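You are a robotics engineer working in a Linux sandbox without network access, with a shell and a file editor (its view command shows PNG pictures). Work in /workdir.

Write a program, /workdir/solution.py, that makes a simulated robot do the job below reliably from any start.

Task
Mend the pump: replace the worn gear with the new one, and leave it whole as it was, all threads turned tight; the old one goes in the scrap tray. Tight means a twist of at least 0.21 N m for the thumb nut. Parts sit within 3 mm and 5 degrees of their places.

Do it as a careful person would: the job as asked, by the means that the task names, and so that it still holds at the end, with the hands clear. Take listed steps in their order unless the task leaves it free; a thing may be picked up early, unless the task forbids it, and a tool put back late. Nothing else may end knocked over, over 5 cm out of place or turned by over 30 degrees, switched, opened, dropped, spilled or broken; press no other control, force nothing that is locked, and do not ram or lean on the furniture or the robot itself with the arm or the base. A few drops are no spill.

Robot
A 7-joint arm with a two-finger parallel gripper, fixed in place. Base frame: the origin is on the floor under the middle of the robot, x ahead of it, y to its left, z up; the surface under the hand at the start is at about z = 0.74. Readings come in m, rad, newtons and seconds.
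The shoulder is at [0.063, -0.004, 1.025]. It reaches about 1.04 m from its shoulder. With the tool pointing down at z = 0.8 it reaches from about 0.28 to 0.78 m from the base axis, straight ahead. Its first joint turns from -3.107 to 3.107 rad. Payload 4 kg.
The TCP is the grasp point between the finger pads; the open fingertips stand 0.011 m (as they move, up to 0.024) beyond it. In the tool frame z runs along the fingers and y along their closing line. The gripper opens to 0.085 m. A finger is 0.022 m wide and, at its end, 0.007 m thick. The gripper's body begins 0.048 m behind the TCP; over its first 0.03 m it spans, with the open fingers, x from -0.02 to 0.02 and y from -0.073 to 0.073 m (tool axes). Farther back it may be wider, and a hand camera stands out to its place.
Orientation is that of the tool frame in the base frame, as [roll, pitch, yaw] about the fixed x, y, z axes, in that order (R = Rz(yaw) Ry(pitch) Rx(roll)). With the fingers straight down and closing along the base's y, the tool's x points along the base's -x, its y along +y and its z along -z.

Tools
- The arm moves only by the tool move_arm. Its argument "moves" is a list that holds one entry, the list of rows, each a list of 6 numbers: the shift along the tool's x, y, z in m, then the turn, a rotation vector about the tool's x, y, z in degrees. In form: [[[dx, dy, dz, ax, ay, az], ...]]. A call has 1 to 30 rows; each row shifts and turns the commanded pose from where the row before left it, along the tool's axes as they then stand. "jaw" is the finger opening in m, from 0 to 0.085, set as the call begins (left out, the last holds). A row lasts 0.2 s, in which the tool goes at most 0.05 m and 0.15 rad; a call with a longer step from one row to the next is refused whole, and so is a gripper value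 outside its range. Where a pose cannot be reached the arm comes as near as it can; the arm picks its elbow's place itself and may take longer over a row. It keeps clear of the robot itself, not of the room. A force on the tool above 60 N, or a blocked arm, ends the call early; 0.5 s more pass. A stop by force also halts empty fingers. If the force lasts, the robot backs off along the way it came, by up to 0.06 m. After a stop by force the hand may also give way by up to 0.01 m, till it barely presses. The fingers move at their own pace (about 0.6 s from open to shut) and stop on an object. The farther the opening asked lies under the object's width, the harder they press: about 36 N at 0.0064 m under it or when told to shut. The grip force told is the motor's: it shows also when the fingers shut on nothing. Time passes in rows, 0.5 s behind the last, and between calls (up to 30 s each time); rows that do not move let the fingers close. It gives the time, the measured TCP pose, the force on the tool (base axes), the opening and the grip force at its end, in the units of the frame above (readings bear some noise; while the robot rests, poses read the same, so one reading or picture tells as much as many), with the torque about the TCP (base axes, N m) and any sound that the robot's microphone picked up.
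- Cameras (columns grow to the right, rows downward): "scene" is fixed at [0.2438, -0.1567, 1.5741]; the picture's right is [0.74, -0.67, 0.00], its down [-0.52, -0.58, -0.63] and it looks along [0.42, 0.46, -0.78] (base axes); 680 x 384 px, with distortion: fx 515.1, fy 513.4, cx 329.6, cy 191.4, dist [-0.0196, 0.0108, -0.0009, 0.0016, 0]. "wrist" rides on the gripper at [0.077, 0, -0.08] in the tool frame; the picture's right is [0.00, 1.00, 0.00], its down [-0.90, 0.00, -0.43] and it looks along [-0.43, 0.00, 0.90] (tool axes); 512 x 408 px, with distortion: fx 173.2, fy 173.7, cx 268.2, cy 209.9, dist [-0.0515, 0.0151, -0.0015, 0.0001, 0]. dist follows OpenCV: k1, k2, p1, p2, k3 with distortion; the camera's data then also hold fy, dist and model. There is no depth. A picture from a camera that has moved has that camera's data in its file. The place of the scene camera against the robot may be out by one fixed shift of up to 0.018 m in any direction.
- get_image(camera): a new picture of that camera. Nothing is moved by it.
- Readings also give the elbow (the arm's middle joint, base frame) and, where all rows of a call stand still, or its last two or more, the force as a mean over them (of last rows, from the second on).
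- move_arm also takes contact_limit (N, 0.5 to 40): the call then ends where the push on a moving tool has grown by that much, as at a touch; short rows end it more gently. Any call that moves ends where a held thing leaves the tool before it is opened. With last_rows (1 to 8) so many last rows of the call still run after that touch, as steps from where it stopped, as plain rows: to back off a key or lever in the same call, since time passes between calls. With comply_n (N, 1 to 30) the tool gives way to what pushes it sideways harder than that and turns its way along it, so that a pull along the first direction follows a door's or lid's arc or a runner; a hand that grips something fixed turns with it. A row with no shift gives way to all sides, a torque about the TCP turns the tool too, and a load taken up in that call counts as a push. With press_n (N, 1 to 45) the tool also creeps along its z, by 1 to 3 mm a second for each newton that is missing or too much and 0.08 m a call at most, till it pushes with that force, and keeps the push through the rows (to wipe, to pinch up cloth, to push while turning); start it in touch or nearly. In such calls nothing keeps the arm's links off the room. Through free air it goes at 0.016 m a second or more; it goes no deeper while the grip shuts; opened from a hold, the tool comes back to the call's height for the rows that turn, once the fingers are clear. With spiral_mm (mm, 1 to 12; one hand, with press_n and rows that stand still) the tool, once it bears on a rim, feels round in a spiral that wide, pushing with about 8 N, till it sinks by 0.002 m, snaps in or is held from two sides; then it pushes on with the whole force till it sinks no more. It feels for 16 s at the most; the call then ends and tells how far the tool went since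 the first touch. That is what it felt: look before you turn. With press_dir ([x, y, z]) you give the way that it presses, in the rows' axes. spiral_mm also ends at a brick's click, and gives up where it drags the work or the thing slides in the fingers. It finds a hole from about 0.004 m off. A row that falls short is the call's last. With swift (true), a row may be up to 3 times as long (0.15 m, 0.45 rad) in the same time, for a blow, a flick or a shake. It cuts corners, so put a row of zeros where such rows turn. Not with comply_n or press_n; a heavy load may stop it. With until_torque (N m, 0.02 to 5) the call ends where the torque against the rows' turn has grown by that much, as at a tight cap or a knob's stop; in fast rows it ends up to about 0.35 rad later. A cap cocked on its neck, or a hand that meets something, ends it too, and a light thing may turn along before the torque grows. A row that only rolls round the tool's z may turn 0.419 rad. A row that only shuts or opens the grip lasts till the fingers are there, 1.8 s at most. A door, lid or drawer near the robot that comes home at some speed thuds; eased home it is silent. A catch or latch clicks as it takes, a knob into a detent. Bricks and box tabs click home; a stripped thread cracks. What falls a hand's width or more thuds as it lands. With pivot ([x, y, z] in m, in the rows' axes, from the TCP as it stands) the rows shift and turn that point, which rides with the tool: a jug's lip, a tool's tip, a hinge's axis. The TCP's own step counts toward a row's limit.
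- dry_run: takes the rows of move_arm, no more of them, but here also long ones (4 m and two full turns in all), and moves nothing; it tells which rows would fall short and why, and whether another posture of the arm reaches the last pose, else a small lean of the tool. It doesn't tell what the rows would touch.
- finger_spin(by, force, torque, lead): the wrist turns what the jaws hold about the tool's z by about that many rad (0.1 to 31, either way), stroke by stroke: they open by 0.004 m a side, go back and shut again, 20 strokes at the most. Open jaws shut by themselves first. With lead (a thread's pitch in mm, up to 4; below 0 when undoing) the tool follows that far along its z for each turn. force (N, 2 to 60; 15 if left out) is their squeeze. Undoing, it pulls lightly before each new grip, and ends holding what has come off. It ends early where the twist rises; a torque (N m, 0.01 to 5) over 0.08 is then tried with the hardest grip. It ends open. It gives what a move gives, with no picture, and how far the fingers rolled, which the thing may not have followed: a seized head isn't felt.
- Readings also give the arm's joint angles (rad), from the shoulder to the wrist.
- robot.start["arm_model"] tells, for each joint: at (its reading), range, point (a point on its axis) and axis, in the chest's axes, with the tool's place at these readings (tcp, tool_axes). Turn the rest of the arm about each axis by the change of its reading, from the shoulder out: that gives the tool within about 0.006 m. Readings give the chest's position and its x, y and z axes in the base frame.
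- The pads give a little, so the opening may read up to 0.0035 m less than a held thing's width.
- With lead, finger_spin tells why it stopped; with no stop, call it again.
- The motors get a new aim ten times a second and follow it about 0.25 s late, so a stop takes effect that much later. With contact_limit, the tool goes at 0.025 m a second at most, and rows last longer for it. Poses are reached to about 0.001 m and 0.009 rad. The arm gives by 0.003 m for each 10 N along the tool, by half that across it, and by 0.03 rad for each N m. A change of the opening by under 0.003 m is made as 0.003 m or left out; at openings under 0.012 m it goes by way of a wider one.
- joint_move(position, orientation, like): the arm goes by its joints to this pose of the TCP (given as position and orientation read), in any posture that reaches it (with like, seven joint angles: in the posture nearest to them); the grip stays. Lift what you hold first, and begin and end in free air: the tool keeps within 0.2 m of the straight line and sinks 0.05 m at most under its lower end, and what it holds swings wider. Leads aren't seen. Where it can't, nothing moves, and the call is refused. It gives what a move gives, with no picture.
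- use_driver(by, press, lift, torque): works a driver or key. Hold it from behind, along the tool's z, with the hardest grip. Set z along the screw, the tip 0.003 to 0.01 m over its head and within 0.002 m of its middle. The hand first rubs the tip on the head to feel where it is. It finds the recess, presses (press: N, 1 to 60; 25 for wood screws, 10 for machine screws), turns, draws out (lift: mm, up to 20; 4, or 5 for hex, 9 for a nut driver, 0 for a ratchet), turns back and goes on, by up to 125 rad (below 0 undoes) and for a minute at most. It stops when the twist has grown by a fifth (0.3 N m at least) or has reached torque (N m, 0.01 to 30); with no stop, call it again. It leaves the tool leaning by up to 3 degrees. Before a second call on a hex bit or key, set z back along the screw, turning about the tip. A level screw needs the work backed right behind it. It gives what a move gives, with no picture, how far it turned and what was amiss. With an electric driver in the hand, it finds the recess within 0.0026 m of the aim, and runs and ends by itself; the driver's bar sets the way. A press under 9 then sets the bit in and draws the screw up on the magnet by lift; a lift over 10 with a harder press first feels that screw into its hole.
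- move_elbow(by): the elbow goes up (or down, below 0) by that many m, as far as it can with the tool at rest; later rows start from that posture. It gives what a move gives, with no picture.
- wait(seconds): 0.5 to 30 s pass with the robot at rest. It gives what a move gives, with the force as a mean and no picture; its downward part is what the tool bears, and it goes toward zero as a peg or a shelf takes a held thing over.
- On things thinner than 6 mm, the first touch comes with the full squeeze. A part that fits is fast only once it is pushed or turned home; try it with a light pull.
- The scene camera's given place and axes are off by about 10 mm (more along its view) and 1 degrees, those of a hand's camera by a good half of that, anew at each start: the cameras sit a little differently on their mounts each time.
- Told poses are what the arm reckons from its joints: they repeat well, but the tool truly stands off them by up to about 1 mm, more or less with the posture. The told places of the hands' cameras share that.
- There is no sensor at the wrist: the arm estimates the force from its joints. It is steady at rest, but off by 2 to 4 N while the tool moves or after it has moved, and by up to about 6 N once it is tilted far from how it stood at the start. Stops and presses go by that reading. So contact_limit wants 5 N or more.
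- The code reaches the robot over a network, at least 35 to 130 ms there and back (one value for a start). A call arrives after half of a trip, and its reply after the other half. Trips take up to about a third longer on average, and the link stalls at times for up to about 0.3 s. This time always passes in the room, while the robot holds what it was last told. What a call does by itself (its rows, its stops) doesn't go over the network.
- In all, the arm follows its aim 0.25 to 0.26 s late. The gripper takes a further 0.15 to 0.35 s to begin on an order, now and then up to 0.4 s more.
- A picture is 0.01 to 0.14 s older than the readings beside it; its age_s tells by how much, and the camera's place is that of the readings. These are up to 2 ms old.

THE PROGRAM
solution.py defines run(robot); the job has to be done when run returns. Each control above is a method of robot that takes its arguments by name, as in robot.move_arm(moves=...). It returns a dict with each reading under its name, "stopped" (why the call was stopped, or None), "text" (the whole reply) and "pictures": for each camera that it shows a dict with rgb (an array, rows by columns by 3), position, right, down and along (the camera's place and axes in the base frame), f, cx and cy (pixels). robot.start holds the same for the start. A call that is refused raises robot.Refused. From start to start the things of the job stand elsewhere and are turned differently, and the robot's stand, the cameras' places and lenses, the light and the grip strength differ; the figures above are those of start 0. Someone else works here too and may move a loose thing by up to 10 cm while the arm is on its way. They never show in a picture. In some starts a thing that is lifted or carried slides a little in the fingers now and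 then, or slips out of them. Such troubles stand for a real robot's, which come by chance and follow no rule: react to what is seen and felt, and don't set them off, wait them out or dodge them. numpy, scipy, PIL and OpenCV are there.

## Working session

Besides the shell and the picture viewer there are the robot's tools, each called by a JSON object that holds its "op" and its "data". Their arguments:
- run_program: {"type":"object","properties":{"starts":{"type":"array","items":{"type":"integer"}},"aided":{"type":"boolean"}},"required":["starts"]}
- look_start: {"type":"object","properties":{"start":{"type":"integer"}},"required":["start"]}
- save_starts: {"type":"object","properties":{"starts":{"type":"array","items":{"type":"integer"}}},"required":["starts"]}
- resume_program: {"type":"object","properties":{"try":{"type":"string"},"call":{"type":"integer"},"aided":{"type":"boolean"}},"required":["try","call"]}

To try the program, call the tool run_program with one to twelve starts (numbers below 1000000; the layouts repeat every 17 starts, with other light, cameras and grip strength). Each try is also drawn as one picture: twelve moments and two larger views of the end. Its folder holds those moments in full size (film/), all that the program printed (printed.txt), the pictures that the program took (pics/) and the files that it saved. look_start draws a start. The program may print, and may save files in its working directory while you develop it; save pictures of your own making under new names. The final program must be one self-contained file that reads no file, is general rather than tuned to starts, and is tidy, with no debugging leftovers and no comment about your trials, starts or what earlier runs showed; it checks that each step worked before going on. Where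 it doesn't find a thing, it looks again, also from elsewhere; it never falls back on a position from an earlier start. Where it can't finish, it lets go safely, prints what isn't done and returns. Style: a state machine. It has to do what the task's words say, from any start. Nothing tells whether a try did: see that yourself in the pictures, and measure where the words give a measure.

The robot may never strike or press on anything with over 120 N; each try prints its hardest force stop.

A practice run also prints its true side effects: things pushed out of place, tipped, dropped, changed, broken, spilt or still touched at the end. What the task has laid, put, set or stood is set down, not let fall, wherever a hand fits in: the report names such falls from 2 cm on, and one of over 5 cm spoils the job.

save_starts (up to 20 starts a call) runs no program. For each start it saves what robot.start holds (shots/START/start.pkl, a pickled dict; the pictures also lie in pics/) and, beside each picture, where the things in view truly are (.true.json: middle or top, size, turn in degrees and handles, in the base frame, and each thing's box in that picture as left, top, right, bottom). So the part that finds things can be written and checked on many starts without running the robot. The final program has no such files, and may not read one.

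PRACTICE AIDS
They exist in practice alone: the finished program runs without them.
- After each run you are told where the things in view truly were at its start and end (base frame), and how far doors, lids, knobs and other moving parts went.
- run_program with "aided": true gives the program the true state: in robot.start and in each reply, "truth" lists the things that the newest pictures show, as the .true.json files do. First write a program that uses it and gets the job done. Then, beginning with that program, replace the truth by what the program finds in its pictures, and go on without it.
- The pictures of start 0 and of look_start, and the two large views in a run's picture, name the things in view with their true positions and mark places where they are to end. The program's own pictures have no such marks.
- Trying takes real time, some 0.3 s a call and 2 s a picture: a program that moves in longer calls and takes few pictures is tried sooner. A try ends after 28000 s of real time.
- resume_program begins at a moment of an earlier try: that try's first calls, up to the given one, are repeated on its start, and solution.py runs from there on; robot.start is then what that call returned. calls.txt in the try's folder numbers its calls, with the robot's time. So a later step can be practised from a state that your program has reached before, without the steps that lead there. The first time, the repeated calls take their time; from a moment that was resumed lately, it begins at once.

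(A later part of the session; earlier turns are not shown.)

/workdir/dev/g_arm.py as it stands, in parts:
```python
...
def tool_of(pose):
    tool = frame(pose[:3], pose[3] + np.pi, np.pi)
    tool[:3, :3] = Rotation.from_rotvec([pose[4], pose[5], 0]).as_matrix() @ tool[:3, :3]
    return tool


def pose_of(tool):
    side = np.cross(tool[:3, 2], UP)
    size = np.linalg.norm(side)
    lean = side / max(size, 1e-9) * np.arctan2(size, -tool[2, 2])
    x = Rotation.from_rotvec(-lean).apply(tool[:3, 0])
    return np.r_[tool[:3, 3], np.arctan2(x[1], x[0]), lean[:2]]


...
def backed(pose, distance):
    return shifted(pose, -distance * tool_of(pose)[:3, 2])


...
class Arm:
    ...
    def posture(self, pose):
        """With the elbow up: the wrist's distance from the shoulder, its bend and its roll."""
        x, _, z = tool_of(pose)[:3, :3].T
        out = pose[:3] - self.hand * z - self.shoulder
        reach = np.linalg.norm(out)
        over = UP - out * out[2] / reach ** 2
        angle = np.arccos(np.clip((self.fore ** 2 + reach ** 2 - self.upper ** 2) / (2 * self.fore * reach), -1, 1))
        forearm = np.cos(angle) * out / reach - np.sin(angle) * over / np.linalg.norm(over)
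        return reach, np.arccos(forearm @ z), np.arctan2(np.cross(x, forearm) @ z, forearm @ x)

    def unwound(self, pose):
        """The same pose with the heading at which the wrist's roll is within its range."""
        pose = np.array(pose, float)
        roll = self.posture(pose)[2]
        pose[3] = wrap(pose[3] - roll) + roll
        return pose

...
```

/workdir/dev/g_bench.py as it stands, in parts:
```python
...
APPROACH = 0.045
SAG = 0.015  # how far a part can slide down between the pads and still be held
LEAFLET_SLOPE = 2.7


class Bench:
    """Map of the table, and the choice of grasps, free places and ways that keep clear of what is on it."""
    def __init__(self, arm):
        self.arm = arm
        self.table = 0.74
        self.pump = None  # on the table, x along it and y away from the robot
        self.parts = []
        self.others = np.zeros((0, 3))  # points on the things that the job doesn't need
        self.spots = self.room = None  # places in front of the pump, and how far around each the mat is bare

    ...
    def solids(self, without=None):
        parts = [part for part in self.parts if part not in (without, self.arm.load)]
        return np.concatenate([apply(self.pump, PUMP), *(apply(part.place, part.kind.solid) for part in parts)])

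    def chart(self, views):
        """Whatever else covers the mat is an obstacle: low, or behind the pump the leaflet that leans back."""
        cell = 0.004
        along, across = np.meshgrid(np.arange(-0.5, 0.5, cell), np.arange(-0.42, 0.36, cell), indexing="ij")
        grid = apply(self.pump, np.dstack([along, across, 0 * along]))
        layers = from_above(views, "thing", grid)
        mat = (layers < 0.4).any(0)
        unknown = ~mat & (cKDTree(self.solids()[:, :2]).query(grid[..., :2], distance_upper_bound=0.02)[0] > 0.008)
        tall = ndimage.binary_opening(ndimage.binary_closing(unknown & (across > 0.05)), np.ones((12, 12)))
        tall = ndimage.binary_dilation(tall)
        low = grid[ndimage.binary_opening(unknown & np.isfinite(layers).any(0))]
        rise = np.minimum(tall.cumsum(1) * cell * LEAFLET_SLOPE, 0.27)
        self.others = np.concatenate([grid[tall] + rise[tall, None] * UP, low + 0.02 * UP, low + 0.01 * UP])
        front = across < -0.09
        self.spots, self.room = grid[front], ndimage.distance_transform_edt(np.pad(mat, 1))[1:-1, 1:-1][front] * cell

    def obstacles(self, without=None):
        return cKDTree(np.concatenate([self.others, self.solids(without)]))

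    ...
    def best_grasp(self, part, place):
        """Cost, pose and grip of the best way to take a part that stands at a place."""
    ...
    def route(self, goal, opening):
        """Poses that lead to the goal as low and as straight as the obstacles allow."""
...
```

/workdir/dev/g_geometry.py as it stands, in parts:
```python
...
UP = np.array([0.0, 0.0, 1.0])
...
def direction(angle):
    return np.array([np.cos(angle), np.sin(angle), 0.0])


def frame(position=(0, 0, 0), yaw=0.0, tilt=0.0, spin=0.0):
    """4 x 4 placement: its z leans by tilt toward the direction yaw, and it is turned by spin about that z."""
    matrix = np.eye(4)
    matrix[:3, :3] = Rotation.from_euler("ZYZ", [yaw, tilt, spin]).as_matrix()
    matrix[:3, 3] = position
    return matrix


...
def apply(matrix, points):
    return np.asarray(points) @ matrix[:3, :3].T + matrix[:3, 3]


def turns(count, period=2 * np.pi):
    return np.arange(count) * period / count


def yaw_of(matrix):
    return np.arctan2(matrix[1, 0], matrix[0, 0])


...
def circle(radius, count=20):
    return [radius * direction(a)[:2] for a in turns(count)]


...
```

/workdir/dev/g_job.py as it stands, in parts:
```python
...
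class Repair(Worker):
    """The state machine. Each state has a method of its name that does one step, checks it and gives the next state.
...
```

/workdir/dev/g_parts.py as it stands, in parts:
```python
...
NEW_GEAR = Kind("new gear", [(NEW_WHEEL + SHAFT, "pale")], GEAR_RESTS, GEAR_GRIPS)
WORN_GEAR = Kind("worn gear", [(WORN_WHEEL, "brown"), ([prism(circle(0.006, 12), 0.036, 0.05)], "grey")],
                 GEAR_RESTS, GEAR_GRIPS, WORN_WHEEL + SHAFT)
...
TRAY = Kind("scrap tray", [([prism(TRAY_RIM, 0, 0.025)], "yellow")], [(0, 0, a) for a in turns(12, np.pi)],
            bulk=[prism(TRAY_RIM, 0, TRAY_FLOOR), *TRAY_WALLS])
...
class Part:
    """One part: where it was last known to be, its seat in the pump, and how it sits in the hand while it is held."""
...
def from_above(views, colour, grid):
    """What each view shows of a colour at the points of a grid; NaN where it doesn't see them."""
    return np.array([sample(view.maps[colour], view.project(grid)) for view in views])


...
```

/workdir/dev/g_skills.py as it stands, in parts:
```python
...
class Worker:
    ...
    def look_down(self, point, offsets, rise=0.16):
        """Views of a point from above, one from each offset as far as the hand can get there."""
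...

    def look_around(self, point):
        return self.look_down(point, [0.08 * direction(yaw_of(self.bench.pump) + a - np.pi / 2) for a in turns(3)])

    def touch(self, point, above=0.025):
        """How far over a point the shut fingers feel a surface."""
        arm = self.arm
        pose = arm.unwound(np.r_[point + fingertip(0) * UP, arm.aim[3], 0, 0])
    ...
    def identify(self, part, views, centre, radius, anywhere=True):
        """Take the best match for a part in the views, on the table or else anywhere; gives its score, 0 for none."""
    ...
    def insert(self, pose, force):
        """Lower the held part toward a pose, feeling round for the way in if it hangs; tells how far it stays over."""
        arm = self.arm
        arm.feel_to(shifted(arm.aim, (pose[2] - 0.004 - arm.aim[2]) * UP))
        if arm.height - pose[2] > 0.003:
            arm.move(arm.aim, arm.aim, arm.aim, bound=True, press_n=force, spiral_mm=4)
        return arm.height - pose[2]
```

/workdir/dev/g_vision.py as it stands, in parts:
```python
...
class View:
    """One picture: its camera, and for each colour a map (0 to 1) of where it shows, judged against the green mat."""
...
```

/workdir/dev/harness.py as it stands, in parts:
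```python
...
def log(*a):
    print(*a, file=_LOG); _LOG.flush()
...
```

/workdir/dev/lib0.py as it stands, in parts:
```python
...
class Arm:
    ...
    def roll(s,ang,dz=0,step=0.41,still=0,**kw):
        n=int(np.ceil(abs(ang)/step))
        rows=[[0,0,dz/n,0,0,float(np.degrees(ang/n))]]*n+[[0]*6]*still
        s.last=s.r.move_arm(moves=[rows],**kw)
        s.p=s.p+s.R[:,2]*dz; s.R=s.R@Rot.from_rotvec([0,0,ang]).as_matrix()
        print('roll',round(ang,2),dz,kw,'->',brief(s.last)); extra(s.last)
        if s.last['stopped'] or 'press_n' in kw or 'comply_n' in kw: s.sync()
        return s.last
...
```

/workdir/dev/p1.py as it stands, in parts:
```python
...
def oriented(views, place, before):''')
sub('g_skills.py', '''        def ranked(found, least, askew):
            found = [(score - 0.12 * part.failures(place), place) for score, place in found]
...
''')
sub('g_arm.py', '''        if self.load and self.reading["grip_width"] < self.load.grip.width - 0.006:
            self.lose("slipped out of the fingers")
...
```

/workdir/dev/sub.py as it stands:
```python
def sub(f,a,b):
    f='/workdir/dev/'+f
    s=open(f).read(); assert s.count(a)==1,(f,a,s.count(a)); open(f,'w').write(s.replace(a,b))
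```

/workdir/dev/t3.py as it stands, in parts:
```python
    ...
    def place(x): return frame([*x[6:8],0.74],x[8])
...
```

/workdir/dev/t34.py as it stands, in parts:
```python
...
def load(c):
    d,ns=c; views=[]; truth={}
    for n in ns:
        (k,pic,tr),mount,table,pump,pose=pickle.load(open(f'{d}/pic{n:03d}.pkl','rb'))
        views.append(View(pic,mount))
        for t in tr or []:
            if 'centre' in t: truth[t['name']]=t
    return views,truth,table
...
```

```bash
cd /workdir; grep -n "DROPPED\|SETBACK\|## \|T worn\|< identify\|> nudge" runs/046_start13/log.txt | sed -n 1,200p | cut -c1-170 | tail -90
```

```text
291:< identify 0.5919246077537537 [0.6539 0.0591 0.7615] t87 askew False
300:## DROPPED
301:## OK after 0
305:        T worn gear [0.659, 0.016, 0.763] y71.0 t90 
312:< identify 0.8009076404571533 [0.6534 0.0594 0.7523] t0 askew False
322:< identify 0.6388629674911499 [0.6585 0.0149 0.761 ] t91 askew True
328:< identify 0.5959334373474121 [0.6587 0.0153 0.761 ] t93 askew True
339:        T worn gear [0.653, 0.06, 0.802] y64.0 t88
341:< identify 0.7633975434303284 [0.6521 0.0608 0.7523] t0 askew False
347:        T worn gear [0.656, 0.063, 0.763] y59.0 t90
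353:< identify 0.8266724038124085 [0.6535 0.0594 0.7523] t0 askew False
354:## OK after 0
364:< identify 0.6135921478271484 [0.6563 0.0624 0.7618] t88 askew False
369:< identify 0.5909804701805115 [0.6557 0.0618 0.7615] t89 askew False
378:## DROPPED
379:## OK after 0
386:        T worn gear [0.867, 0.09, 0.759] y-165.0 t90
390:< identify 0.8276460456848145 [0.6605 0.0575 0.7523] t0 askew False
400:< identify 0.5766235518455505 [0.8612 0.0878 0.7666] t93 askew True
408:< identify 0.7207738161087036 [0.8679 0.0894 0.7577] t88 askew True
409:> nudge worn gear (real 822)
410:!! SETBACK the hand doesn't fit in at the worn gear
422:< identify 0.8437038350105286 [0.6602 0.0576 0.7523] t0 askew False
432:< identify 0.6301893591880798 [0.8646 0.1033 0.7574] t92 askew True
439:< identify 0.6170642971992493 [0.8639 0.1032 0.7572] t92 askew True
440:> nudge worn gear (real 868)
441:!! SETBACK the hand doesn't fit in at the worn gear
453:< identify 0.8205067205429077 [0.6602 0.0574 0.7523] t0 askew False
463:< identify 0.6361907768249512 [0.8675 0.0899 0.7571] t90 askew True
464:> nudge worn gear (real 903)
465:!! SETBACK the hand doesn't fit in at the worn gear
477:< identify 0.8238008308410645 [0.66   0.0577 0.7523] t0 askew False
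487:< identify 0.5229324150085449 [0.865  0.1036 0.7573] t90 askew True
488:> nudge worn gear (real 933)
489:!! SETBACK the hand doesn't fit in at the worn gear
501:< identify 0.8400967407226563 [0.6602 0.0576 0.7523] t0 askew False
511:< identify 0.42052865266799927 [0.8674 0.0894 0.7564] t87 askew True
512:> nudge worn gear (real 956)
513:!! SETBACK the hand doesn't fit in at the worn gear
525:< identify 0.8348127293586731 [0.6599 0.0578 0.7523] t0 askew False
535:< identify 0 [0.8674 0.0894 0.7564] t87 askew True
544:< identify 0 [0.8674 0.0894 0.7564] t87 askew True
553:< identify 0 [0.8674 0.0894 0.7564] t87 askew True
562:< identify 0 [0.8674 0.0894 0.7564] t87 askew True
571:< identify 0 [0.8674 0.0894 0.7564] t87 askew True
581:< identify 0.3786735165119171 [0.5968 0.3712 0.8343] t116 askew True
590:< identify 0 [0.5968 0.3712 0.8343] t116 askew True
599:< identify 0 [0.5968 0.3712 0.8343] t116 askew True
608:< identify 0 [0.5968 0.3712 0.8343] t116 askew True
617:< identify 0 [0.5968 0.3712 0.8343] t116 askew True
618:!! SETBACK the worn gear isn't to be seen
630:< identify 0.8460759210586548 [0.6602 0.0575 0.7523] t0 askew False
640:< identify 0 [0.5968 0.3712 0.8343] t116 askew True
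649:< identify 0 [0.5968 0.3712 0.8343] t116 askew True
658:< identify 0.3377310860157013 [0.5998 0.3591 0.8256] t117 askew True
667:< identify 0 [0.5998 0.3591 0.8256] t117 askew True
676:< identify 0 [0.5998 0.3591 0.8256] t117 askew True
685:< identify 0 [0.5998 0.3591 0.8256] t117 askew True
694:< identify 0 [0.5998 0.3591 0.8256] t117 askew True
703:< identify 0 [0.5998 0.3591 0.8256] t117 askew True
712:< identify 0 [0.5998 0.3591 0.8256] t117 askew True
721:< identify 0 [0.5998 0.3591 0.8256] t117 askew True
722:!! SETBACK the worn gear isn't to be seen
734:< identify 0.8475042867660523 [0.6604 0.0575 0.7523] t0 askew False
744:< identify 0 [0.5998 0.3591 0.8256] t117 askew True
753:< identify 0 [0.5998 0.3591 0.8256] t117 askew True
762:< identify 0.4058547246456146 [0.5871 0.3569 0.8317] t36 askew True
771:< identify 0 [0.5871 0.3569 0.8317] t36 askew True
780:< identify 0.4330378699302673 [0.6136 0.3324 0.8082] t49 askew True
789:< identify 0 [0.6136 0.3324 0.8082] t49 askew True
798:< identify 0 [0.6136 0.3324 0.8082] t49 askew True
807:< identify 0 [0.6136 0.3324 0.8082] t49 askew True
816:< identify 0 [0.6136 0.3324 0.8082] t49 askew True
825:< identify 0 [0.6136 0.3324 0.8082] t49 askew True
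834:< identify 0 [0.6136 0.3324 0.8082] t49 askew True
835:!! SETBACK the worn gear isn't to be seen
847:< identify 0.8449660229682923 [0.6604 0.0576 0.7523] t0 askew False
857:< identify 0 [0.6136 0.3324 0.8082] t49 askew True
871:< identify 0 [0.6136 0.3324 0.8082] t49 askew True
880:< identify 0 [0.6136 0.3324 0.8082] t49 askew True
889:< identify 0.3461107754470034 [0.6165 0.332  0.8051] t48 askew True
898:< identify 0 [0.6165 0.332  0.8051] t48 askew True
907:< identify 0 [0.6165 0.332  0.8051] t48 askew True
916:< identify 0 [0.6165 0.332  0.8051] t48 askew True
925:< identify 0 [0.6165 0.332  0.8051] t48 askew True
934:< identify 0 [0.6165 0.332  0.8051] t48 askew True
943:< identify 0 [0.6165 0.332  0.8051] t48 askew True
944:!! SETBACK the worn gear isn't to be seen
948:## FAILED
957:    log('## FAILED'); raise RuntimeError('gave up')
```

```bash
cd /workdir; grep -n "DROPPED\|SETBACK\|## \|T worn\|> nudge" runs/046_start9/log.txt | cut -c1-170 | tail -40; n=$(grep -n "SETBACK" runs/046_start9/log.txt | head -1 | cut -d: -f1); sed -n "$((n-25)),$((n+40))p" runs/046_start9/log.txt | cut -c1-260
```

```text
13:## OK after 0
46:## OK after 0
113:## OK after 0
181:## OK after 0
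196:## OK after 0
204:        T worn gear [0.61, 0.284, 0.779] y-72.0 t0
207:## OK after 0
221:## DROPPED
222:## OK after 0
226:        T worn gear [0.714, 0.019, 0.769] y-69.0 t0
255:        T worn gear [0.7, 0.061, 0.809] y-69.0 t1
263:        T worn gear [0.7, 0.06, 0.769] y-70.0 t0
270:## OK after 0
293:## DROPPED
294:## OK after 0
298:        T worn gear [0.703, 0.042, 0.769] y-65.0 t0
330:        T worn gear [0.7, 0.061, 0.804] y-64.0 t1
338:        T worn gear [0.701, 0.061, 0.769] y-64.0 t0
345:## OK after 0
370:## DROPPED
371:## OK after 0
375:        T worn gear [0.671, 0.065, 0.767] y-84.0 t68 
394:!! SETBACK the arm didn't get there (fell short)
418:!! SETBACK the arm didn't get there (fell short)
442:!! SETBACK the arm didn't get there (fell short)
466:!! SETBACK the arm didn't get there (fell short)
503:        T worn gear [0.703, 0.059, 0.809] y-97.0 t3
511:        T worn gear [0.703, 0.06, 0.769] y-97.0 t0
518:## OK after 4
541:## DROPPED
542:## OK after 0
546:        T worn gear [0.708, 0.016, 0.768] y-83.0 t31 
579:        T worn gear [0.702, 0.06, 0.809] y-80.0 t1
584:        T worn gear [0.596, 0.107, 0.865] y-83.0 t30
587:        T worn gear [0.715, 0.038, 0.864] y-83.0 t30
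590:        T worn gear [0.715, 0.177, 0.863] y-83.0 t31
598:        T worn gear [0.706, 0.071, 0.769] y-80.0 t0
605:## OK after 0
  [250] move1 {'jaw': 0.06} t=523.5 p=[0.7108 0.0595 0.8505] o=[3.079, -0.127, 1.051] q7=0.66 q3=-0.7 F=[2.4, -0.4, -0.7] Mz=-0.03 w=0.0604 
## DROPPED
## OK after 0
> scrap_worn_gear (real 728)
  [251] move5 {'jaw': 0.085} t=525.3 p=[0.5972 0.0213 0.8992] o=[-3.14, 0.004, 1.046] q7=0.64 q3=-0.7 F=[2.4, -0.4, -0.7] Mz=-0.03 w=0.0851 
  [252] image 
        T worn gear [0.671, 0.065, 0.767] y-84.0 t68 
        T scrap tray [0.703, 0.06, 0.752] y-90.0 t0
  [253] move6 {'jaw': 0.085} t=527.4 p=[ 0.7188 -0.0473  0.8996] o=[-3.138, 0.004, 1.047] q7=0.91 q3=-0.6 F=[0.7, -1.6, -0.5] Mz=-0.12 w=0.0851 
  [254] image
  [255] move6 {'jaw': 0.085} t=529.6 p=[0.7172 0.0912 0.8996] o=[3.136, -0.004, 1.047] q7=0.69 q3=-0.6 F=[0.4, -0.8, -1.6] Mz=-0.04 w=0.0851 
  [256] image
  search scrap tray 3 0.77 [0.7028 0.0608 0.7518] t0 y89.9 | 0.76 [0.7027 0.0608 0.7518] t0 y90.2 | 0.76 [0.7027 0.0607 0.7518] t0 y90.1
< identify 0.7984386968612671 [0.7028 0.0608 0.7518] t0 askew False
> pick worn gear (real 736)
  [257] move6 {'jaw': 0.085} t=531.9 p=[0.5735 0.0242 0.8999] o=[3.14, -0.003, 1.049] q7=0.61 q3=-0.7 F=[1.6, 0.5, -1.0] Mz=-0.06 w=0.0851 
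  [258] image
  [259] move6 {'jaw': 0.085} t=534.0 p=[ 0.6937 -0.0431  0.8986] o=[-3.14, -0.002, 1.049] q7=0.86 q3=-0.6 F=[1.8, 0.3, -0.8] Mz=-0.09 w=0.0851 
  [260] image
  [261] move6 {'jaw': 0.085} t=536.1 p=[0.6943 0.0947 0.8994] o=[3.142, 0.0, 1.049] q7=0.65 q3=-0.6 F=[1.2, -1.9, -1.1] Mz=-0.15 w=0.0851 
  [262] image
  search worn gear 3 0.62 [0.6711 0.0656 0.7623] t83 y-120.5 | 0.58 [0.6708 0.0648 0.762 ] t84 y-117.2 | 0.54 [0.6837 0.0632 0.7601] t113 y131.5
  search worn gear 3 0.71 [0.671  0.0653 0.766 ] t72 y-143.7 | 0.71 [0.671  0.0653 0.7659] t71 y-144.3 | 0.70 [0.6711 0.0652 0.7662] t71 y-113.0
< identify 0.6418477225303649 [0.671  0.0653 0.766 ] t72 askew True
  [263] move19 {'jaw': 0.03} t=546.3 p=[0.607  0.0584 0.8163] o=[-2.539, -0.585, -0.693] q7=-0.77 q3=0.0 F=[1.1, -0.1, -2.2] Mz=0.01 w=0.0296 
!! SETBACK the arm didn't get there (fell short)
> get_clear (real 754)
  [264] move1 {'jaw': 0.0416} t=547.5 p=[0.6067 0.0587 0.816 ] o=[-2.539, -0.585, -0.691] q7=-0.77 q3=0.0 F=[0.5, -0.4, -2.4] Mz=0.01 w=0.0416 
  [265] move13 {'contact_limit': 15} t=550.7 p=[0.6072 0.0586 0.8791] o=[-2.539, -0.585, -0.693] q7=-0.81 q3=-0.0 F=[2.0, -0.1, -1.9] Mz=0.0 w=0.0416 
> scrap_worn_gear (real 758)
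  [266] move8 {'jaw': 0.085} t=554.1 p=[0.583  0.0827 0.899 ] o=[-3.14, -0.002, -0.512] q7=-0.76 q3=-0.2 F=[1.7, 1.0, 0.2] Mz=-0.03 w=0.0847 
  [267] image
  [268] move6 {'jaw': 0.085} t=556.2 p=[0.7041 0.0135 0.8985] o=[3.141, 0.002, -0.511] q7=-0.58 q3=-0.1 F=[1.5, 0.5, -1.0] Mz=0.0 w=0.0847 
  [269] image
  [270] move6 {'jaw': 0.085} t=558.5 p=[0.7034 0.1523 0.8988] o=[3.142, 0.0, -0.51] q7=-0.78 q3=-0.1 F=[0.3, 0.6, -0.9] Mz=-0.1 w=0.0847 
  [271] image
  search scrap tray 3 0.77 [0.7025 0.0609 0.7518] t0 y90.1 | 0.77 [0.7025 0.061  0.7518] t0 y90.1 | 0.77 [0.7025 0.061  0.7518] t0 y90.1
< identify 0.8009063291549683 [0.7025 0.0609 0.7518] t0 askew False
> pick worn gear (real 768)
  [272] move6 {'jaw': 0.085} t=560.9 p=[0.5565 0.0858 0.8992] o=[-3.139, 0.0, -0.511] q7=-0.77 q3=-0.2 F=[-0.2, -0.1, -1.1] Mz=0.0 w=0.0847 
  [273] image
  [274] move6 {'jaw': 0.085} t=563.0 p=[0.6774 0.0171 0.8986] o=[-3.141, 0.002, -0.511] q7=-0.59 q3=-0.1 F=[-0.7, 0.5, -2.4] Mz=0.0 w=0.0847 
  [275] image
  [276] move6 {'jaw': 0.085} t=565.2 p=[0.6765 0.1566 0.8993] o=[-3.142, 0.001, -0.51] q7=-0.81 q3=-0.1 F=[1.6, -1.2, -1.2] Mz=-0.08 w=0.0847 
  [277] image
  search worn gear 3 0.55 [0.6706 0.0646 0.7622] t83 y-115.8 | 0.52 [0.6828 0.0628 0.7601] t114 y137.7 | 0.52 [0.6828 0.0628 0.7601] t114 y137.8
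  search worn gear 3 0.71 [0.6707 0.0656 0.766 ] t72 y-147.8 | 0.70 [0.6707 0.0651 0.7663] t72 y-139.2 | 0.70 [0.6706 0.0655 0.7658] t72 y-112.6
< identify 0.6373750495910644 [0.6707 0.0656 0.766 ] t72 askew True
  [278] move8 {'jaw': 0.03} t=574.1 p=[0.6054 0.0599 0.816 ] o=[-2.538, -0.6, -0.702] q7=-0.74 q3=0.0 F=[0.8, 0.5, -2.7] Mz=-0.04 w=0.0304 
!! SETBACK the arm didn't get there (fell short)
> get_clear (real 787)
  [279] move1 {'jaw': 0.0424} t=575.3 p=[0.6059 0.06   0.816 ] o=[-2.538, -0.6, -0.702] q7=-0.74 q3=0.0 F=[0.3, 0.2, -1.5] Mz=0.0 w=0.0424 
  [280] move13 {'contact_limit': 15} t=578.5 p=[0.6058 0.0601 0.8785] o=[-2.538, -0.6, -0.7] q7=-0.77 q3=-0.0 F=[2.5, 0.2, -2.6] Mz=0.0 w=0.0424 
> scrap_worn_gear (real 791)
  [281] move8 {'jaw': 0.085} t=581.9 p=[0.5826 0.0822 0.8998] o=[-3.134, -0.002, -0.515] q7=-0.78 q3=-0.2 F=[1.2, -0.2, -1.5] Mz=-0.06 w=0.0851 
  [282] image
  [283] move6 {'jaw': 0.085} t=584.0 p=[0.7034 0.0134 0.8981] o=[3.14, 0.004, -0.517] q7=-0.60 q3=-0.2 F=[0.9, -0.5, 0.3] Mz=0.05 w=0.0851 
  [284] image
  [285] move6 {'jaw': 0.085} t=586.2 p=[0.7029 0.1526 0.8997] o=[-3.142, 0.002, -0.513] q7=-0.80 q3=-0.1 F=[2.1, 0.8, -2.1] Mz=0.03 w=0.0851 
  [286] image
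  search scrap tray 3 0.76 [0.7026 0.0611 0.7518] t0 y90.1 | 0.76 [0.7026 0.0611 0.7518] t0 y90.2 | 0.76 [0.7026 0.061  0.7518] t0 y90.1
< identify 0.7871579813957215 [0.7026 0.0611 0.7518] t0 askew False
> pick worn gear (real 799)
  [287] move6 {'jaw': 0.085} t=588.6 p=[0.5567 0.0859 0.8997] o=[-3.14, 0.002, -0.513] q7=-0.79 q3=-0.2 F=[0.9, -0.6, -1.2] Mz=-0.1 w=0.0851 
  [288] image
  [289] move6 {'jaw': 0.085} t=590.7 p=[0.6769 0.0166 0.8997] o=[3.14, -0.002, -0.513] q7=-0.61 q3=-0.2 F=[0.8, 0.5, -1.0] Mz=-0.12 w=0.0851 
```

```bash
cd /workdir; ls runs/046_start9 | head -5; grep -n "^26[23]\b\|^ *26[23]" runs/046_start9/calls.txt | cut -c1-900; grep -n "fell short" runs/0[234]*/log.txt | grep -v "SETBACK" | head; grep -c "didn't get there" runs/0[234]*/printed.txt | grep -v ":0"
```

```text
calls.txt
film
film.png
log.txt
pic001.pkl
262:262 536.2 s get_image
263:263 546.3 s move_arm
runs/046_start9/printed.txt:4
```

```bash
cd /workdir/dev; cat > t36.py <<'E'
import sys,pickle; sys.path.insert(0,'/workdir/dev')
from g_job import *
np.set_printoptions(suppress=True,precision=4,linewidth=200)
st=pickle.load(open('/workdir/shots/9/start.pkl','rb'))
class R: start=st; Refused=RuntimeError
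job=Repair(R); b=job.bench; arm=job.arm
views=[]
for n in (258,260,262):
    (k,pic,tr),mount,table,pump,pose=pickle.load(open(f'/workdir/runs/046_start9/pic{n:03d}.pkl','rb'))
    views.append(View(pic,mount))
b.table=table; b.pump=pump; arm.aim=pose
tray=Part(TRAY,frame([0.7028,0.0608,table],0,0,np.pi/2)); worn=Part(WORN_GEAR,frame([0.671,0.065,table+0.004]))
b.parts=[tray,worn]; b.others=np.array([[0,0,0.]])
print(job.identify(worn,views,worn.middle,0.2), worn.middle, worn.place[:3,2])
c,pose,grip=b.best_grasp(worn,worn.place); print(c,pose,grip)
h=backed(pose,APPROACH); print(h,arm.posture(h),arm.posture(pose),arm.span)
t=frame([0.607,0.0584,0.8163]); t[:3,:3]=Rotation.from_euler('xyz',[-2.539,-0.585,-0.693]).as_matrix(); p=arm.unwound(pose_of(t)); print(p,arm.posture(p))
for w in b.route(h,grip.opening): print(w,arm.posture(w))
print(st['arm_model']['range'])
E
python3 t36.py
```

```text
0.6386941599845886 [0.6712 0.0654 0.7664] [-0.9437  0.1361  0.3014]
4.357024242744226 [ 0.639   0.0619  0.7848 -0.6139  0.4125 -0.7367] Grip(width=0.012, opening=0.03, low=0.0345, high=None, cost=0)
[ 0.6096  0.0455  0.8147 -0.6139  0.4125 -0.7367] (np.float64(0.3542138040558611), np.float64(0.7000296198090952), np.float64(1.8154731143561103)) (np.float64(0.3820335684469742), np.float64(0.6955581092834447), np.float64(1.8336327995348691)) 0.7222632606979426
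[ 0.607   0.0584  0.8163 -0.5064  0.1628 -0.7972] (np.float64(0.32680001796339475), np.float64(0.6637761579056934), np.float64(2.3943260062579834))
[0.6943 0.0947 0.8994 1.049  0.0002 0.0004] (np.float64(0.6671751368652455), np.float64(1.3441679426392703), np.float64(0.9012620875703219))
[ 0.6096  0.0455  0.8543 -0.6139  0.4125 -0.7367] (np.float64(0.35590508407557947), np.float64(0.6283995476090464), np.float64(1.6674330454609994))
[ 0.6096  0.0455  0.8147 -0.6139  0.4125 -0.7367] (np.float64(0.3542138040558611), np.float64(0.7000296198090952), np.float64(1.8154731143561103))
[[-3.05433, 3.05433], [-2.19911, 2.19911], [-3.05433, 3.05433], [0.03491, 2.53073], [-3.05433, 3.05433], [-2.04204, 2.04204], [-3.05433, 3.05433]]
```

```bash
cd /workdir; sed -n 392,410p runs/046_start13/log.txt | cut -c1-220; python3 - <<'E'
import pickle,numpy as np,re
from PIL import Image
L=open('/workdir/runs/046_start13/log.txt').read().split('\n')
ns=[int(m[1]) for l in L[392:408] for m in [re.match(r'\s+\[(\d+)\] image',l)] if m]; print(ns)
ims=[pickle.load(open(f'/workdir/runs/046_start13/pic{n:03d}.pkl','rb'))[0][1]['rgb'] for n in ns[:6]]
Image.fromarray(np.vstack([np.hstack(ims[:3]),np.hstack(ims[3:6])])).save('/workdir/view/a.png')
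E
```

```text
  [264] move6 {'jaw': 0.085} t=548.5 p=[0.5729 0.0346 0.8996] o=[-3.14, 0.002, 2.051] q7=1.54 q3=-0.8 F=[0.6, 0.6, -1.5] Mz=-0.02 w=0.0853 
  [265] image
  [266] move6 {'jaw': 0.085} t=550.5 p=[ 0.6922 -0.0345  0.9001] o=[-3.138, 0.0, 2.051] q7=1.81 q3=-0.7 F=[-1.1, 0.1, -1.4] Mz=-0.07 w=0.0853 
  [267] image
  [268] move6 {'jaw': 0.085} t=552.5 p=[0.6924 0.1047 0.8995] o=[3.14, -0.002, 2.049] q7=1.61 q3=-0.7 F=[0.7, -0.2, -0.5] Mz=-0.08 w=0.0853 
  [269] image
  search worn gear 3 0.26 [0.8454 0.0988 0.7609] t90 y-167.3 | 0.24 [0.8418 0.0968 0.7614] t89 y-161.5 | 0.23 [0.8461 0.0991 0.7613] t120 y14.1
  search worn gear 3 0.65 [0.8612 0.0878 0.7666] t93 y26.8 | 0.62 [0.8598 0.0872 0.7673] t94 y26.5 | 0.62 [0.8587 0.0867 0.7686] t93 y26.8
< identify 0.5766235518455505 [0.8612 0.0878 0.7666] t93 askew True
  [270] move10 {'jaw': 0.085} t=557.8 p=[0.7576 0.0502 0.9002] o=[3.129, -0.007, 1.002] q7=0.82 q3=-0.5 F=[0.4, 0.2, -1.2] Mz=0.02 w=0.0853 
  [271] image
  [272] move20 {'jaw': 0.085} t=562.7 p=[0.8617 0.0932 0.9053] o=[-2.81, -0.122, -1.115] q7=-1.27 q3=-0.3 F=[0.2, -0.1, 0.3] Mz=-0.12 w=0.0853 
  [273] image
  [274] move17 {'jaw': 0.085} t=566.9 p=[0.8201 0.0674 0.8982] o=[3.063, -0.187, 0.485] q7=0.30 q3=-0.4 F=[-0.6, 1.1, 0.9] Mz=-0.05 w=0.0853 
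  [275] image
  search worn gear 3 0.72 [0.8679 0.0894 0.7577] t88 y11.5 | 0.72 [0.8675 0.0891 0.7579] t87 y8.1 | 0.60 [0.8643 0.1027 0.7573] t93 y-148.9
< identify 0.7207738161087036 [0.8679 0.0894 0.7577] t88 askew True
> nudge worn gear (real 822)
!! SETBACK the hand doesn't fit in at the worn gear
[265, 267, 269, 271, 273, 275]
```

View /workdir/view/a.png

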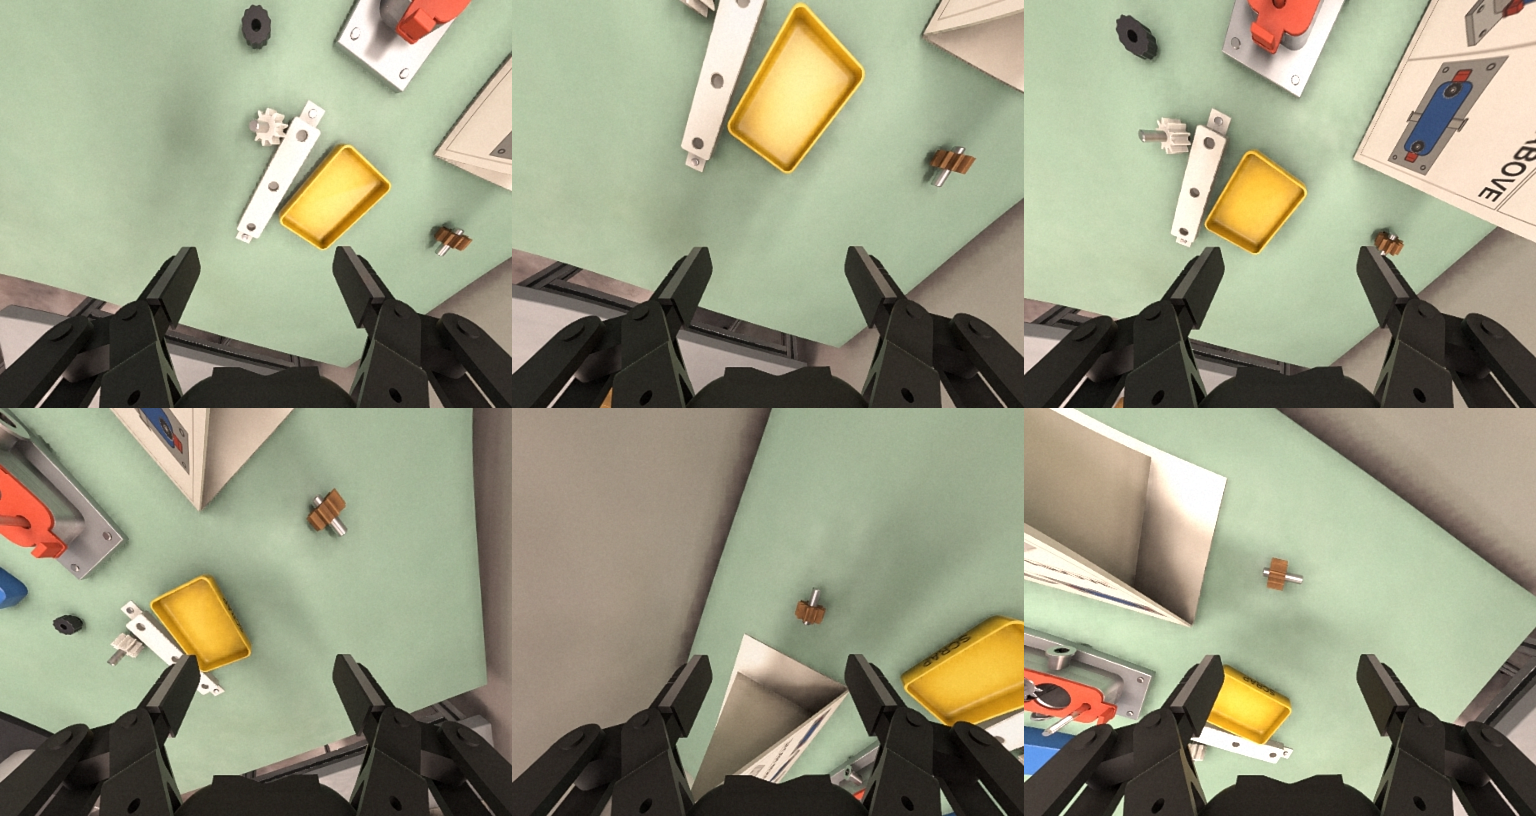

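```bash
cd /workdir/dev; cat > t37.py <<'E'
import sys,pickle,re; sys.path.insert(0,'/workdir/dev')
from g_job import *
from PIL import Image
np.set_printoptions(suppress=True,precision=4,linewidth=200)
st=pickle.load(open('/workdir/shots/13/start.pkl','rb'))
class R: start=st; Refused=RuntimeError
job=Repair(R); b=job.bench; arm=job.arm
D='/workdir/runs/046_start13'
def load(n):
    (k,pic,tr),mount,table,pump,pose=pickle.load(open(f'{D}/pic{n:03d}.pkl','rb')); return pic,mount,table,pump,pose
_,mount,table,pump,pose=load(275)
L=open(D+'/log.txt').read(); s=L[L.index('> survey'):L.index('> remove_nuts')]
views=[View(load(int(n))[0],mount) for n in re.findall(r'\[(\d+)\] image',s)]
b.table=table; b.pump=pump; arm.aim=pose
tray=Part(TRAY,frame([0.654,0.06,table],0,0,np.radians(81))); new=Part(NEW_GEAR,frame([0.539,0.098,table])); worn=Part(WORN_GEAR,frame([0.867,0.09,table]))
b.parts=[tray,new]; b.chart(views); b.parts.append(worn)
v2=[View(load(n)[0],mount) for n in (271,273,275)]
print(job.identify(worn,v2,worn.middle,0.05), worn.middle, worn.place[:3,2])
print(b.best_grasp(worn,worn.place))
im=np.full((500,500,3),255,np.uint8)
def px(p): return int((0.7-p[1])*500), int((1.1-p[0])*500)
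for p in b.others: cv2.circle(im,px(p),1,(int(255-(p[2]-table)*900),0,int((p[2]-table)*900)),-1)
for p in b.solids(): cv2.circle(im,px(p),0,(0,160,0),-1)
Image.fromarray(im).resize((900,900)).save('/workdir/view/a.png')
o=b.others; b.others=np.array([[0,0,0.]]); print(b.best_grasp(worn,worn.place))
E
python3 t37.py
```

```text
0.7205212712287903 [0.8679 0.0894 0.7577] [ 0.262  -0.9645  0.0328]
(inf, None, None)
(np.float64(7.366681352319775), array([ 0.8646,  0.0678,  0.7737,  1.8449,  0.1086, -0.5132]), Grip(width=0.012, opening=0.03, low=0.0345, high=None, cost=0))
```

View /workdir/view/a.png

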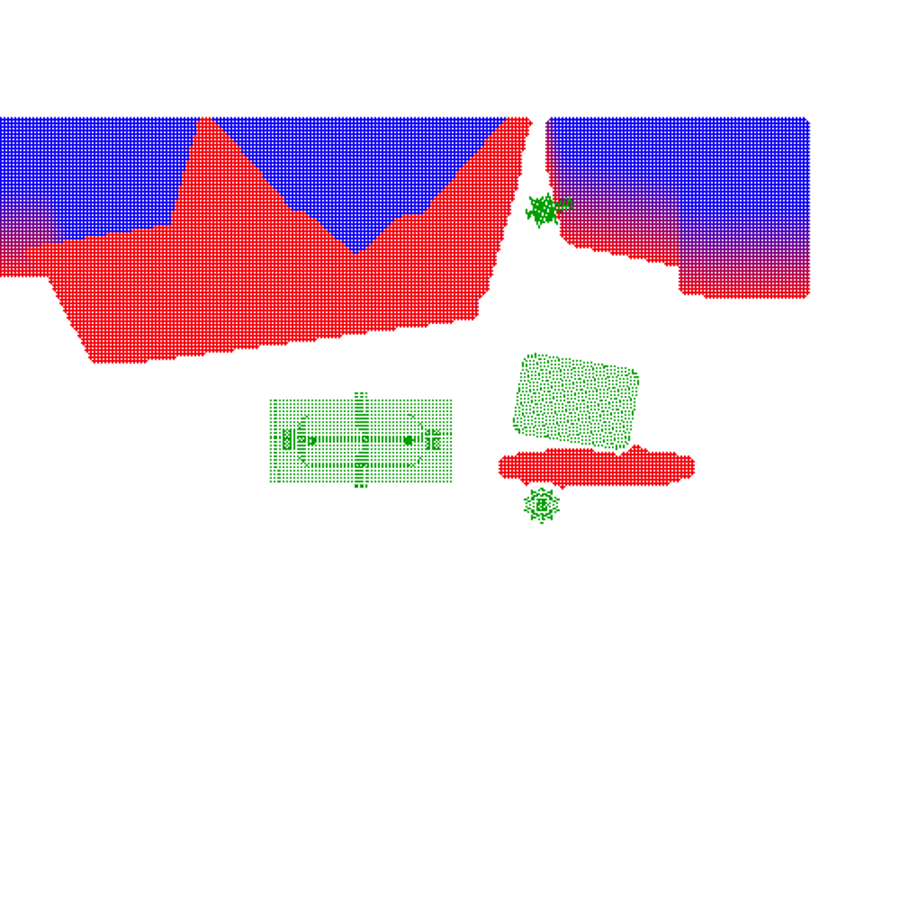

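```bash
cd /workdir; python3 - <<'E'
import glob,re,numpy as np
for f in sorted(glob.glob('runs/0*/log.txt')):
    pos={}
    for l in open(f):
        m=re.match(r'\s+T (scrap tray|new gear) \[([^\]]*)\]',l)
        if m: pos.setdefault(m[1],[]).append(np.array(eval(m[2])))
    for k,v in pos.items():
        if len(v)>1:
            d=v[1]-v[0]
            if np.linalg.norm(d[:2])>0.02 and abs(d[2])<0.003: print(f,k,v[0],v[1])
E
ls runs | sed 's/_.*//' | uniq -c | tr '\n' ' '
```

```text
runs/019_start13/log.txt new gear [0.539 0.098 0.764] [0.458 0.3   0.765]
runs/019_start3/log.txt new gear [ 0.621 -0.039  0.764] [0.457 0.201 0.765]
runs/019_start4/log.txt new gear [0.735 0.334 0.765] [0.508 0.3   0.765]
runs/021_start14/log.txt new gear [0.691 0.08  0.758] [0.484 0.234 0.759]
runs/021_start21/log.txt new gear [0.735 0.334 0.765] [0.508 0.3   0.765]
runs/022_start13/log.txt new gear [0.539 0.098 0.764] [0.366 0.3   0.765]
runs/022_start14/log.txt new gear [0.691 0.08  0.758] [0.393 0.264 0.759]
runs/023_start17/log.txt new gear [0.671 0.121 0.765] [0.637 0.118 0.764]
runs/023_start47/log.txt new gear [0.539 0.098 0.764] [0.387 0.484 0.765]
runs/026_start0/log.txt new gear [0.671 0.121 0.765] [0.673 0.145 0.764]
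runs/026_start14/log.txt new gear [0.691 0.08  0.758] [0.429 0.413 0.758]
      1 002       1 004       1 005       1 006       1 007       1 008       1 009       1 010       1 011       1 012       1 013       1 014       8 016       2 017       4 018       4 019       4 020      12 021       8 022       4 023       2 024       4 025       4 026       4 027       4 028       8 029       1 030       1 031       1 032       1 033      12 034       2 035       1 036       8 037       6 038       4 039      12 040       1 041       1 042       1 043      12 044       8 045       6 046 
```

```bash
cd /workdir/dev; python3 - <<'E'
from sub import sub
s=open('g_bench.py').read()
a=s.index('    def chart(self, views):'); b=s.index('    def obstacles(self')
new='''    def uncovered(self):
        """The cells of the map on which nothing known stands."""
        return cKDTree(self.solids()[:, :2]).query(self.cells[..., :2], distance_upper_bound=0.02)[0] > 0.008

    def chart(self, views):
        """Map where the mat is bare, and where something unknown covers it."""
        self.cells = apply(self.pump, MAP)
        layers = from_above(views, "thing", self.cells)
        mat, front = (layers < 0.4).any(0), MAP[..., 1] < -0.09
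        self.seen, self.unknown = np.isfinite(layers).any(0), ~mat & self.uncovered()
        self.spots = self.cells[front]
        self.room = ndimage.distance_transform_edt(np.pad(mat, 1))[1:-1, 1:-1][front] * MAP_CELL
        self.amend(views)

    def amend(self, views):
        """Clear what the views add to the map. The rest is obstacle: low, or behind the pump the leaning leaflet."""
        self.unknown &= self.seen | ~(from_above(views, "thing", self.cells) < 0.4).any(0)
        behind = self.unknown & (self.seen | self.uncovered()) & (MAP[..., 1] > 0.05)
        tall = ndimage.binary_dilation(ndimage.binary_opening(ndimage.binary_closing(behind), np.ones((12, 12))))
        low = self.cells[ndimage.binary_opening(self.unknown & self.seen)]
        rise = np.minimum(tall.cumsum(1) * MAP_CELL * LEAFLET_SLOPE, 0.27)
        self.others = np.concatenate([self.cells[tall] + rise[tall, None] * UP, low + 0.02 * UP, low + 0.01 * UP])

'''
open('g_bench.py','w').write(s[:a]+new+s[b:])
sub('g_bench.py','''LEAFLET_SLOPE = 2.7
''','''LEAFLET_SLOPE = 2.7
MAP_CELL = 0.004
MAP = np.dstack(np.mgrid[-0.5:0.5:MAP_CELL, -0.42:0.36:MAP_CELL, 0:1][..., 0])  # along and across from the pump
''')
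sub('g_bench.py','''        self.spots = self.room = None''','''        self.cells = self.seen = self.unknown = None  # the map, what the survey saw of it, and what may cover it
        self.spots = self.room = None''')
sub('g_skills.py','''    def look_around(self, point):
        return self.look_down(point, [0.08 * direction(yaw_of(self.bench.pump) + a - np.pi / 2) for a in turns(3)])
''','''    def look_around(self, point):
        views = self.look_down(point, [0.08 * direction(yaw_of(self.bench.pump) + a - np.pi / 2) for a in turns(3)])
        if views:
            self.bench.amend(views)
        return views
''')
sub('g_arm.py','''        """With the elbow up: the wrist's distance from the shoulder, its bend and its roll."""
        x, _, z = tool_of(pose)[:3, :3].T
        out = pose[:3] - self.hand * z - self.shoulder
        reach = np.linalg.norm(out)
        over = UP - out * out[2] / reach ** 2
        angle = np.arccos(np.clip((self.fore ** 2 + reach ** 2 - self.upper ** 2) / (2 * self.fore * reach), -1, 1))
        forearm = np.cos(angle) * out / reach - np.sin(angle) * over / np.linalg.norm(over)
        return reach, np.arccos(forearm @ z), np.arctan2(np.cross(x, forearm) @ z, forearm @ x)
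''','''        """With the elbow up: the wrist's distance from the shoulder, its bend (below 0 upward) and its roll."""
        x, _, z = tool_of(pose)[:3, :3].T
        out = pose[:3] - self.hand * z - self.shoulder
        reach, level = np.linalg.norm(out), np.cross(UP, out) / np.linalg.norm(out[:2])
        angle = np.arccos(np.clip((self.fore ** 2 + reach ** 2 - self.upper ** 2) / (2 * self.fore * reach), -1, 1))
        forearm = Rotation.from_rotvec(angle * level).apply(out / reach)
        bend = np.copysign(np.arccos(forearm @ z), np.cross(forearm, z) @ level)
        return reach, bend, np.arctan2(np.cross(x, forearm) @ z, forearm @ x)
''')
E
cat > t38.py <<'E'
exec(open('t37.py').read().split("im=np.full")[0])
import time
print(MAP.shape, MAP[0,0], MAP[-1,-1])
for ns in ((265,267,269),(271,273,275)):
    t=time.time(); b.amend([View(load(n)[0],mount) for n in ns]); print('t',time.time()-t); print(b.best_grasp(worn,worn.place))
im=np.full((500,500,3),255,np.uint8)
def px(p): return int((0.7-p[1])*500), int((1.1-p[0])*500)
for p in b.others[::-1]: cv2.circle(im,px(p),1,(int(255-(p[2]-table)*900),0,int((p[2]-table)*900)),-1)
for p in b.solids(): cv2.circle(im,px(p),0,(0,160,0),-1)
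Image.fromarray(im).resize((900,900)).save('/workdir/view/a.png')
E
python3 t38.py; python3 t36.py
```

```text
0.7205212712287903 [0.8679 0.0894 0.7577] [ 0.262  -0.9645  0.0328]
(inf, None, None)
(250, 195, 3) [-0.5  -0.42  0.  ] [0.496 0.356 0.   ]
t 0.06095623970031738
(np.float64(7.379318539047805), array([ 0.8658,  0.0638,  0.7736,  1.8917,  0.2831, -0.4589]), Grip(width=0.012, opening=0.03, low=0.0345, high=None, cost=0))
t 0.05872321128845215
(np.float64(7.379318539047805), array([ 0.8658,  0.0638,  0.7736,  1.8917,  0.2831, -0.4589]), Grip(width=0.012, opening=0.03, low=0.0345, high=None, cost=0))
0.6386941599845886 [0.6712 0.0654 0.7664] [-0.9437  0.1361  0.3014]
5.31762037428199 [ 0.6437  0.0729  0.7891  3.1274 -0.2607 -0.3701] Grip(width=0.012, opening=0.02, low=0.0345, high=None, cost=1)
[ 0.6276  0.0843  0.8296  3.1274 -0.2607 -0.3701] (np.float64(0.4917812342030622), np.float64(0.5738702771241119), np.float64(2.205139324549802)) (np.float64(0.49818245919330156), np.float64(0.5100391438455969), np.float64(2.1435852421758375)) 0.7222632606979426
[ 0.607   0.0584  0.8163 -0.5064  0.1628 -0.7972] (np.float64(0.32680001796339475), np.float64(-0.6637761579056932), np.float64(2.3943260062579834))
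[0.6943 0.0947 0.8994 1.049  0.0002 0.0004] (np.float64(0.6671751368652455), np.float64(1.3441679426392703), np.float64(0.9012620875703219))
[ 0.6276  0.0843  0.8543  3.1274 -0.2607 -0.3701] (np.float64(0.49654592972622286), np.float64(0.6208794295341539), np.float64(2.273936628046874))
[ 0.6276  0.0843  0.8296  3.1274 -0.2607 -0.3701] (np.float64(0.4917812342030622), np.float64(0.5738702771241119), np.float64(2.205139324549802))
[[-3.05433, 3.05433], [-2.19911, 2.19911], [-3.05433, 3.05433], [0.03491, 2.53073], [-3.05433, 3.05433], [-2.04204, 2.04204], [-3.05433, 3.05433]]
```

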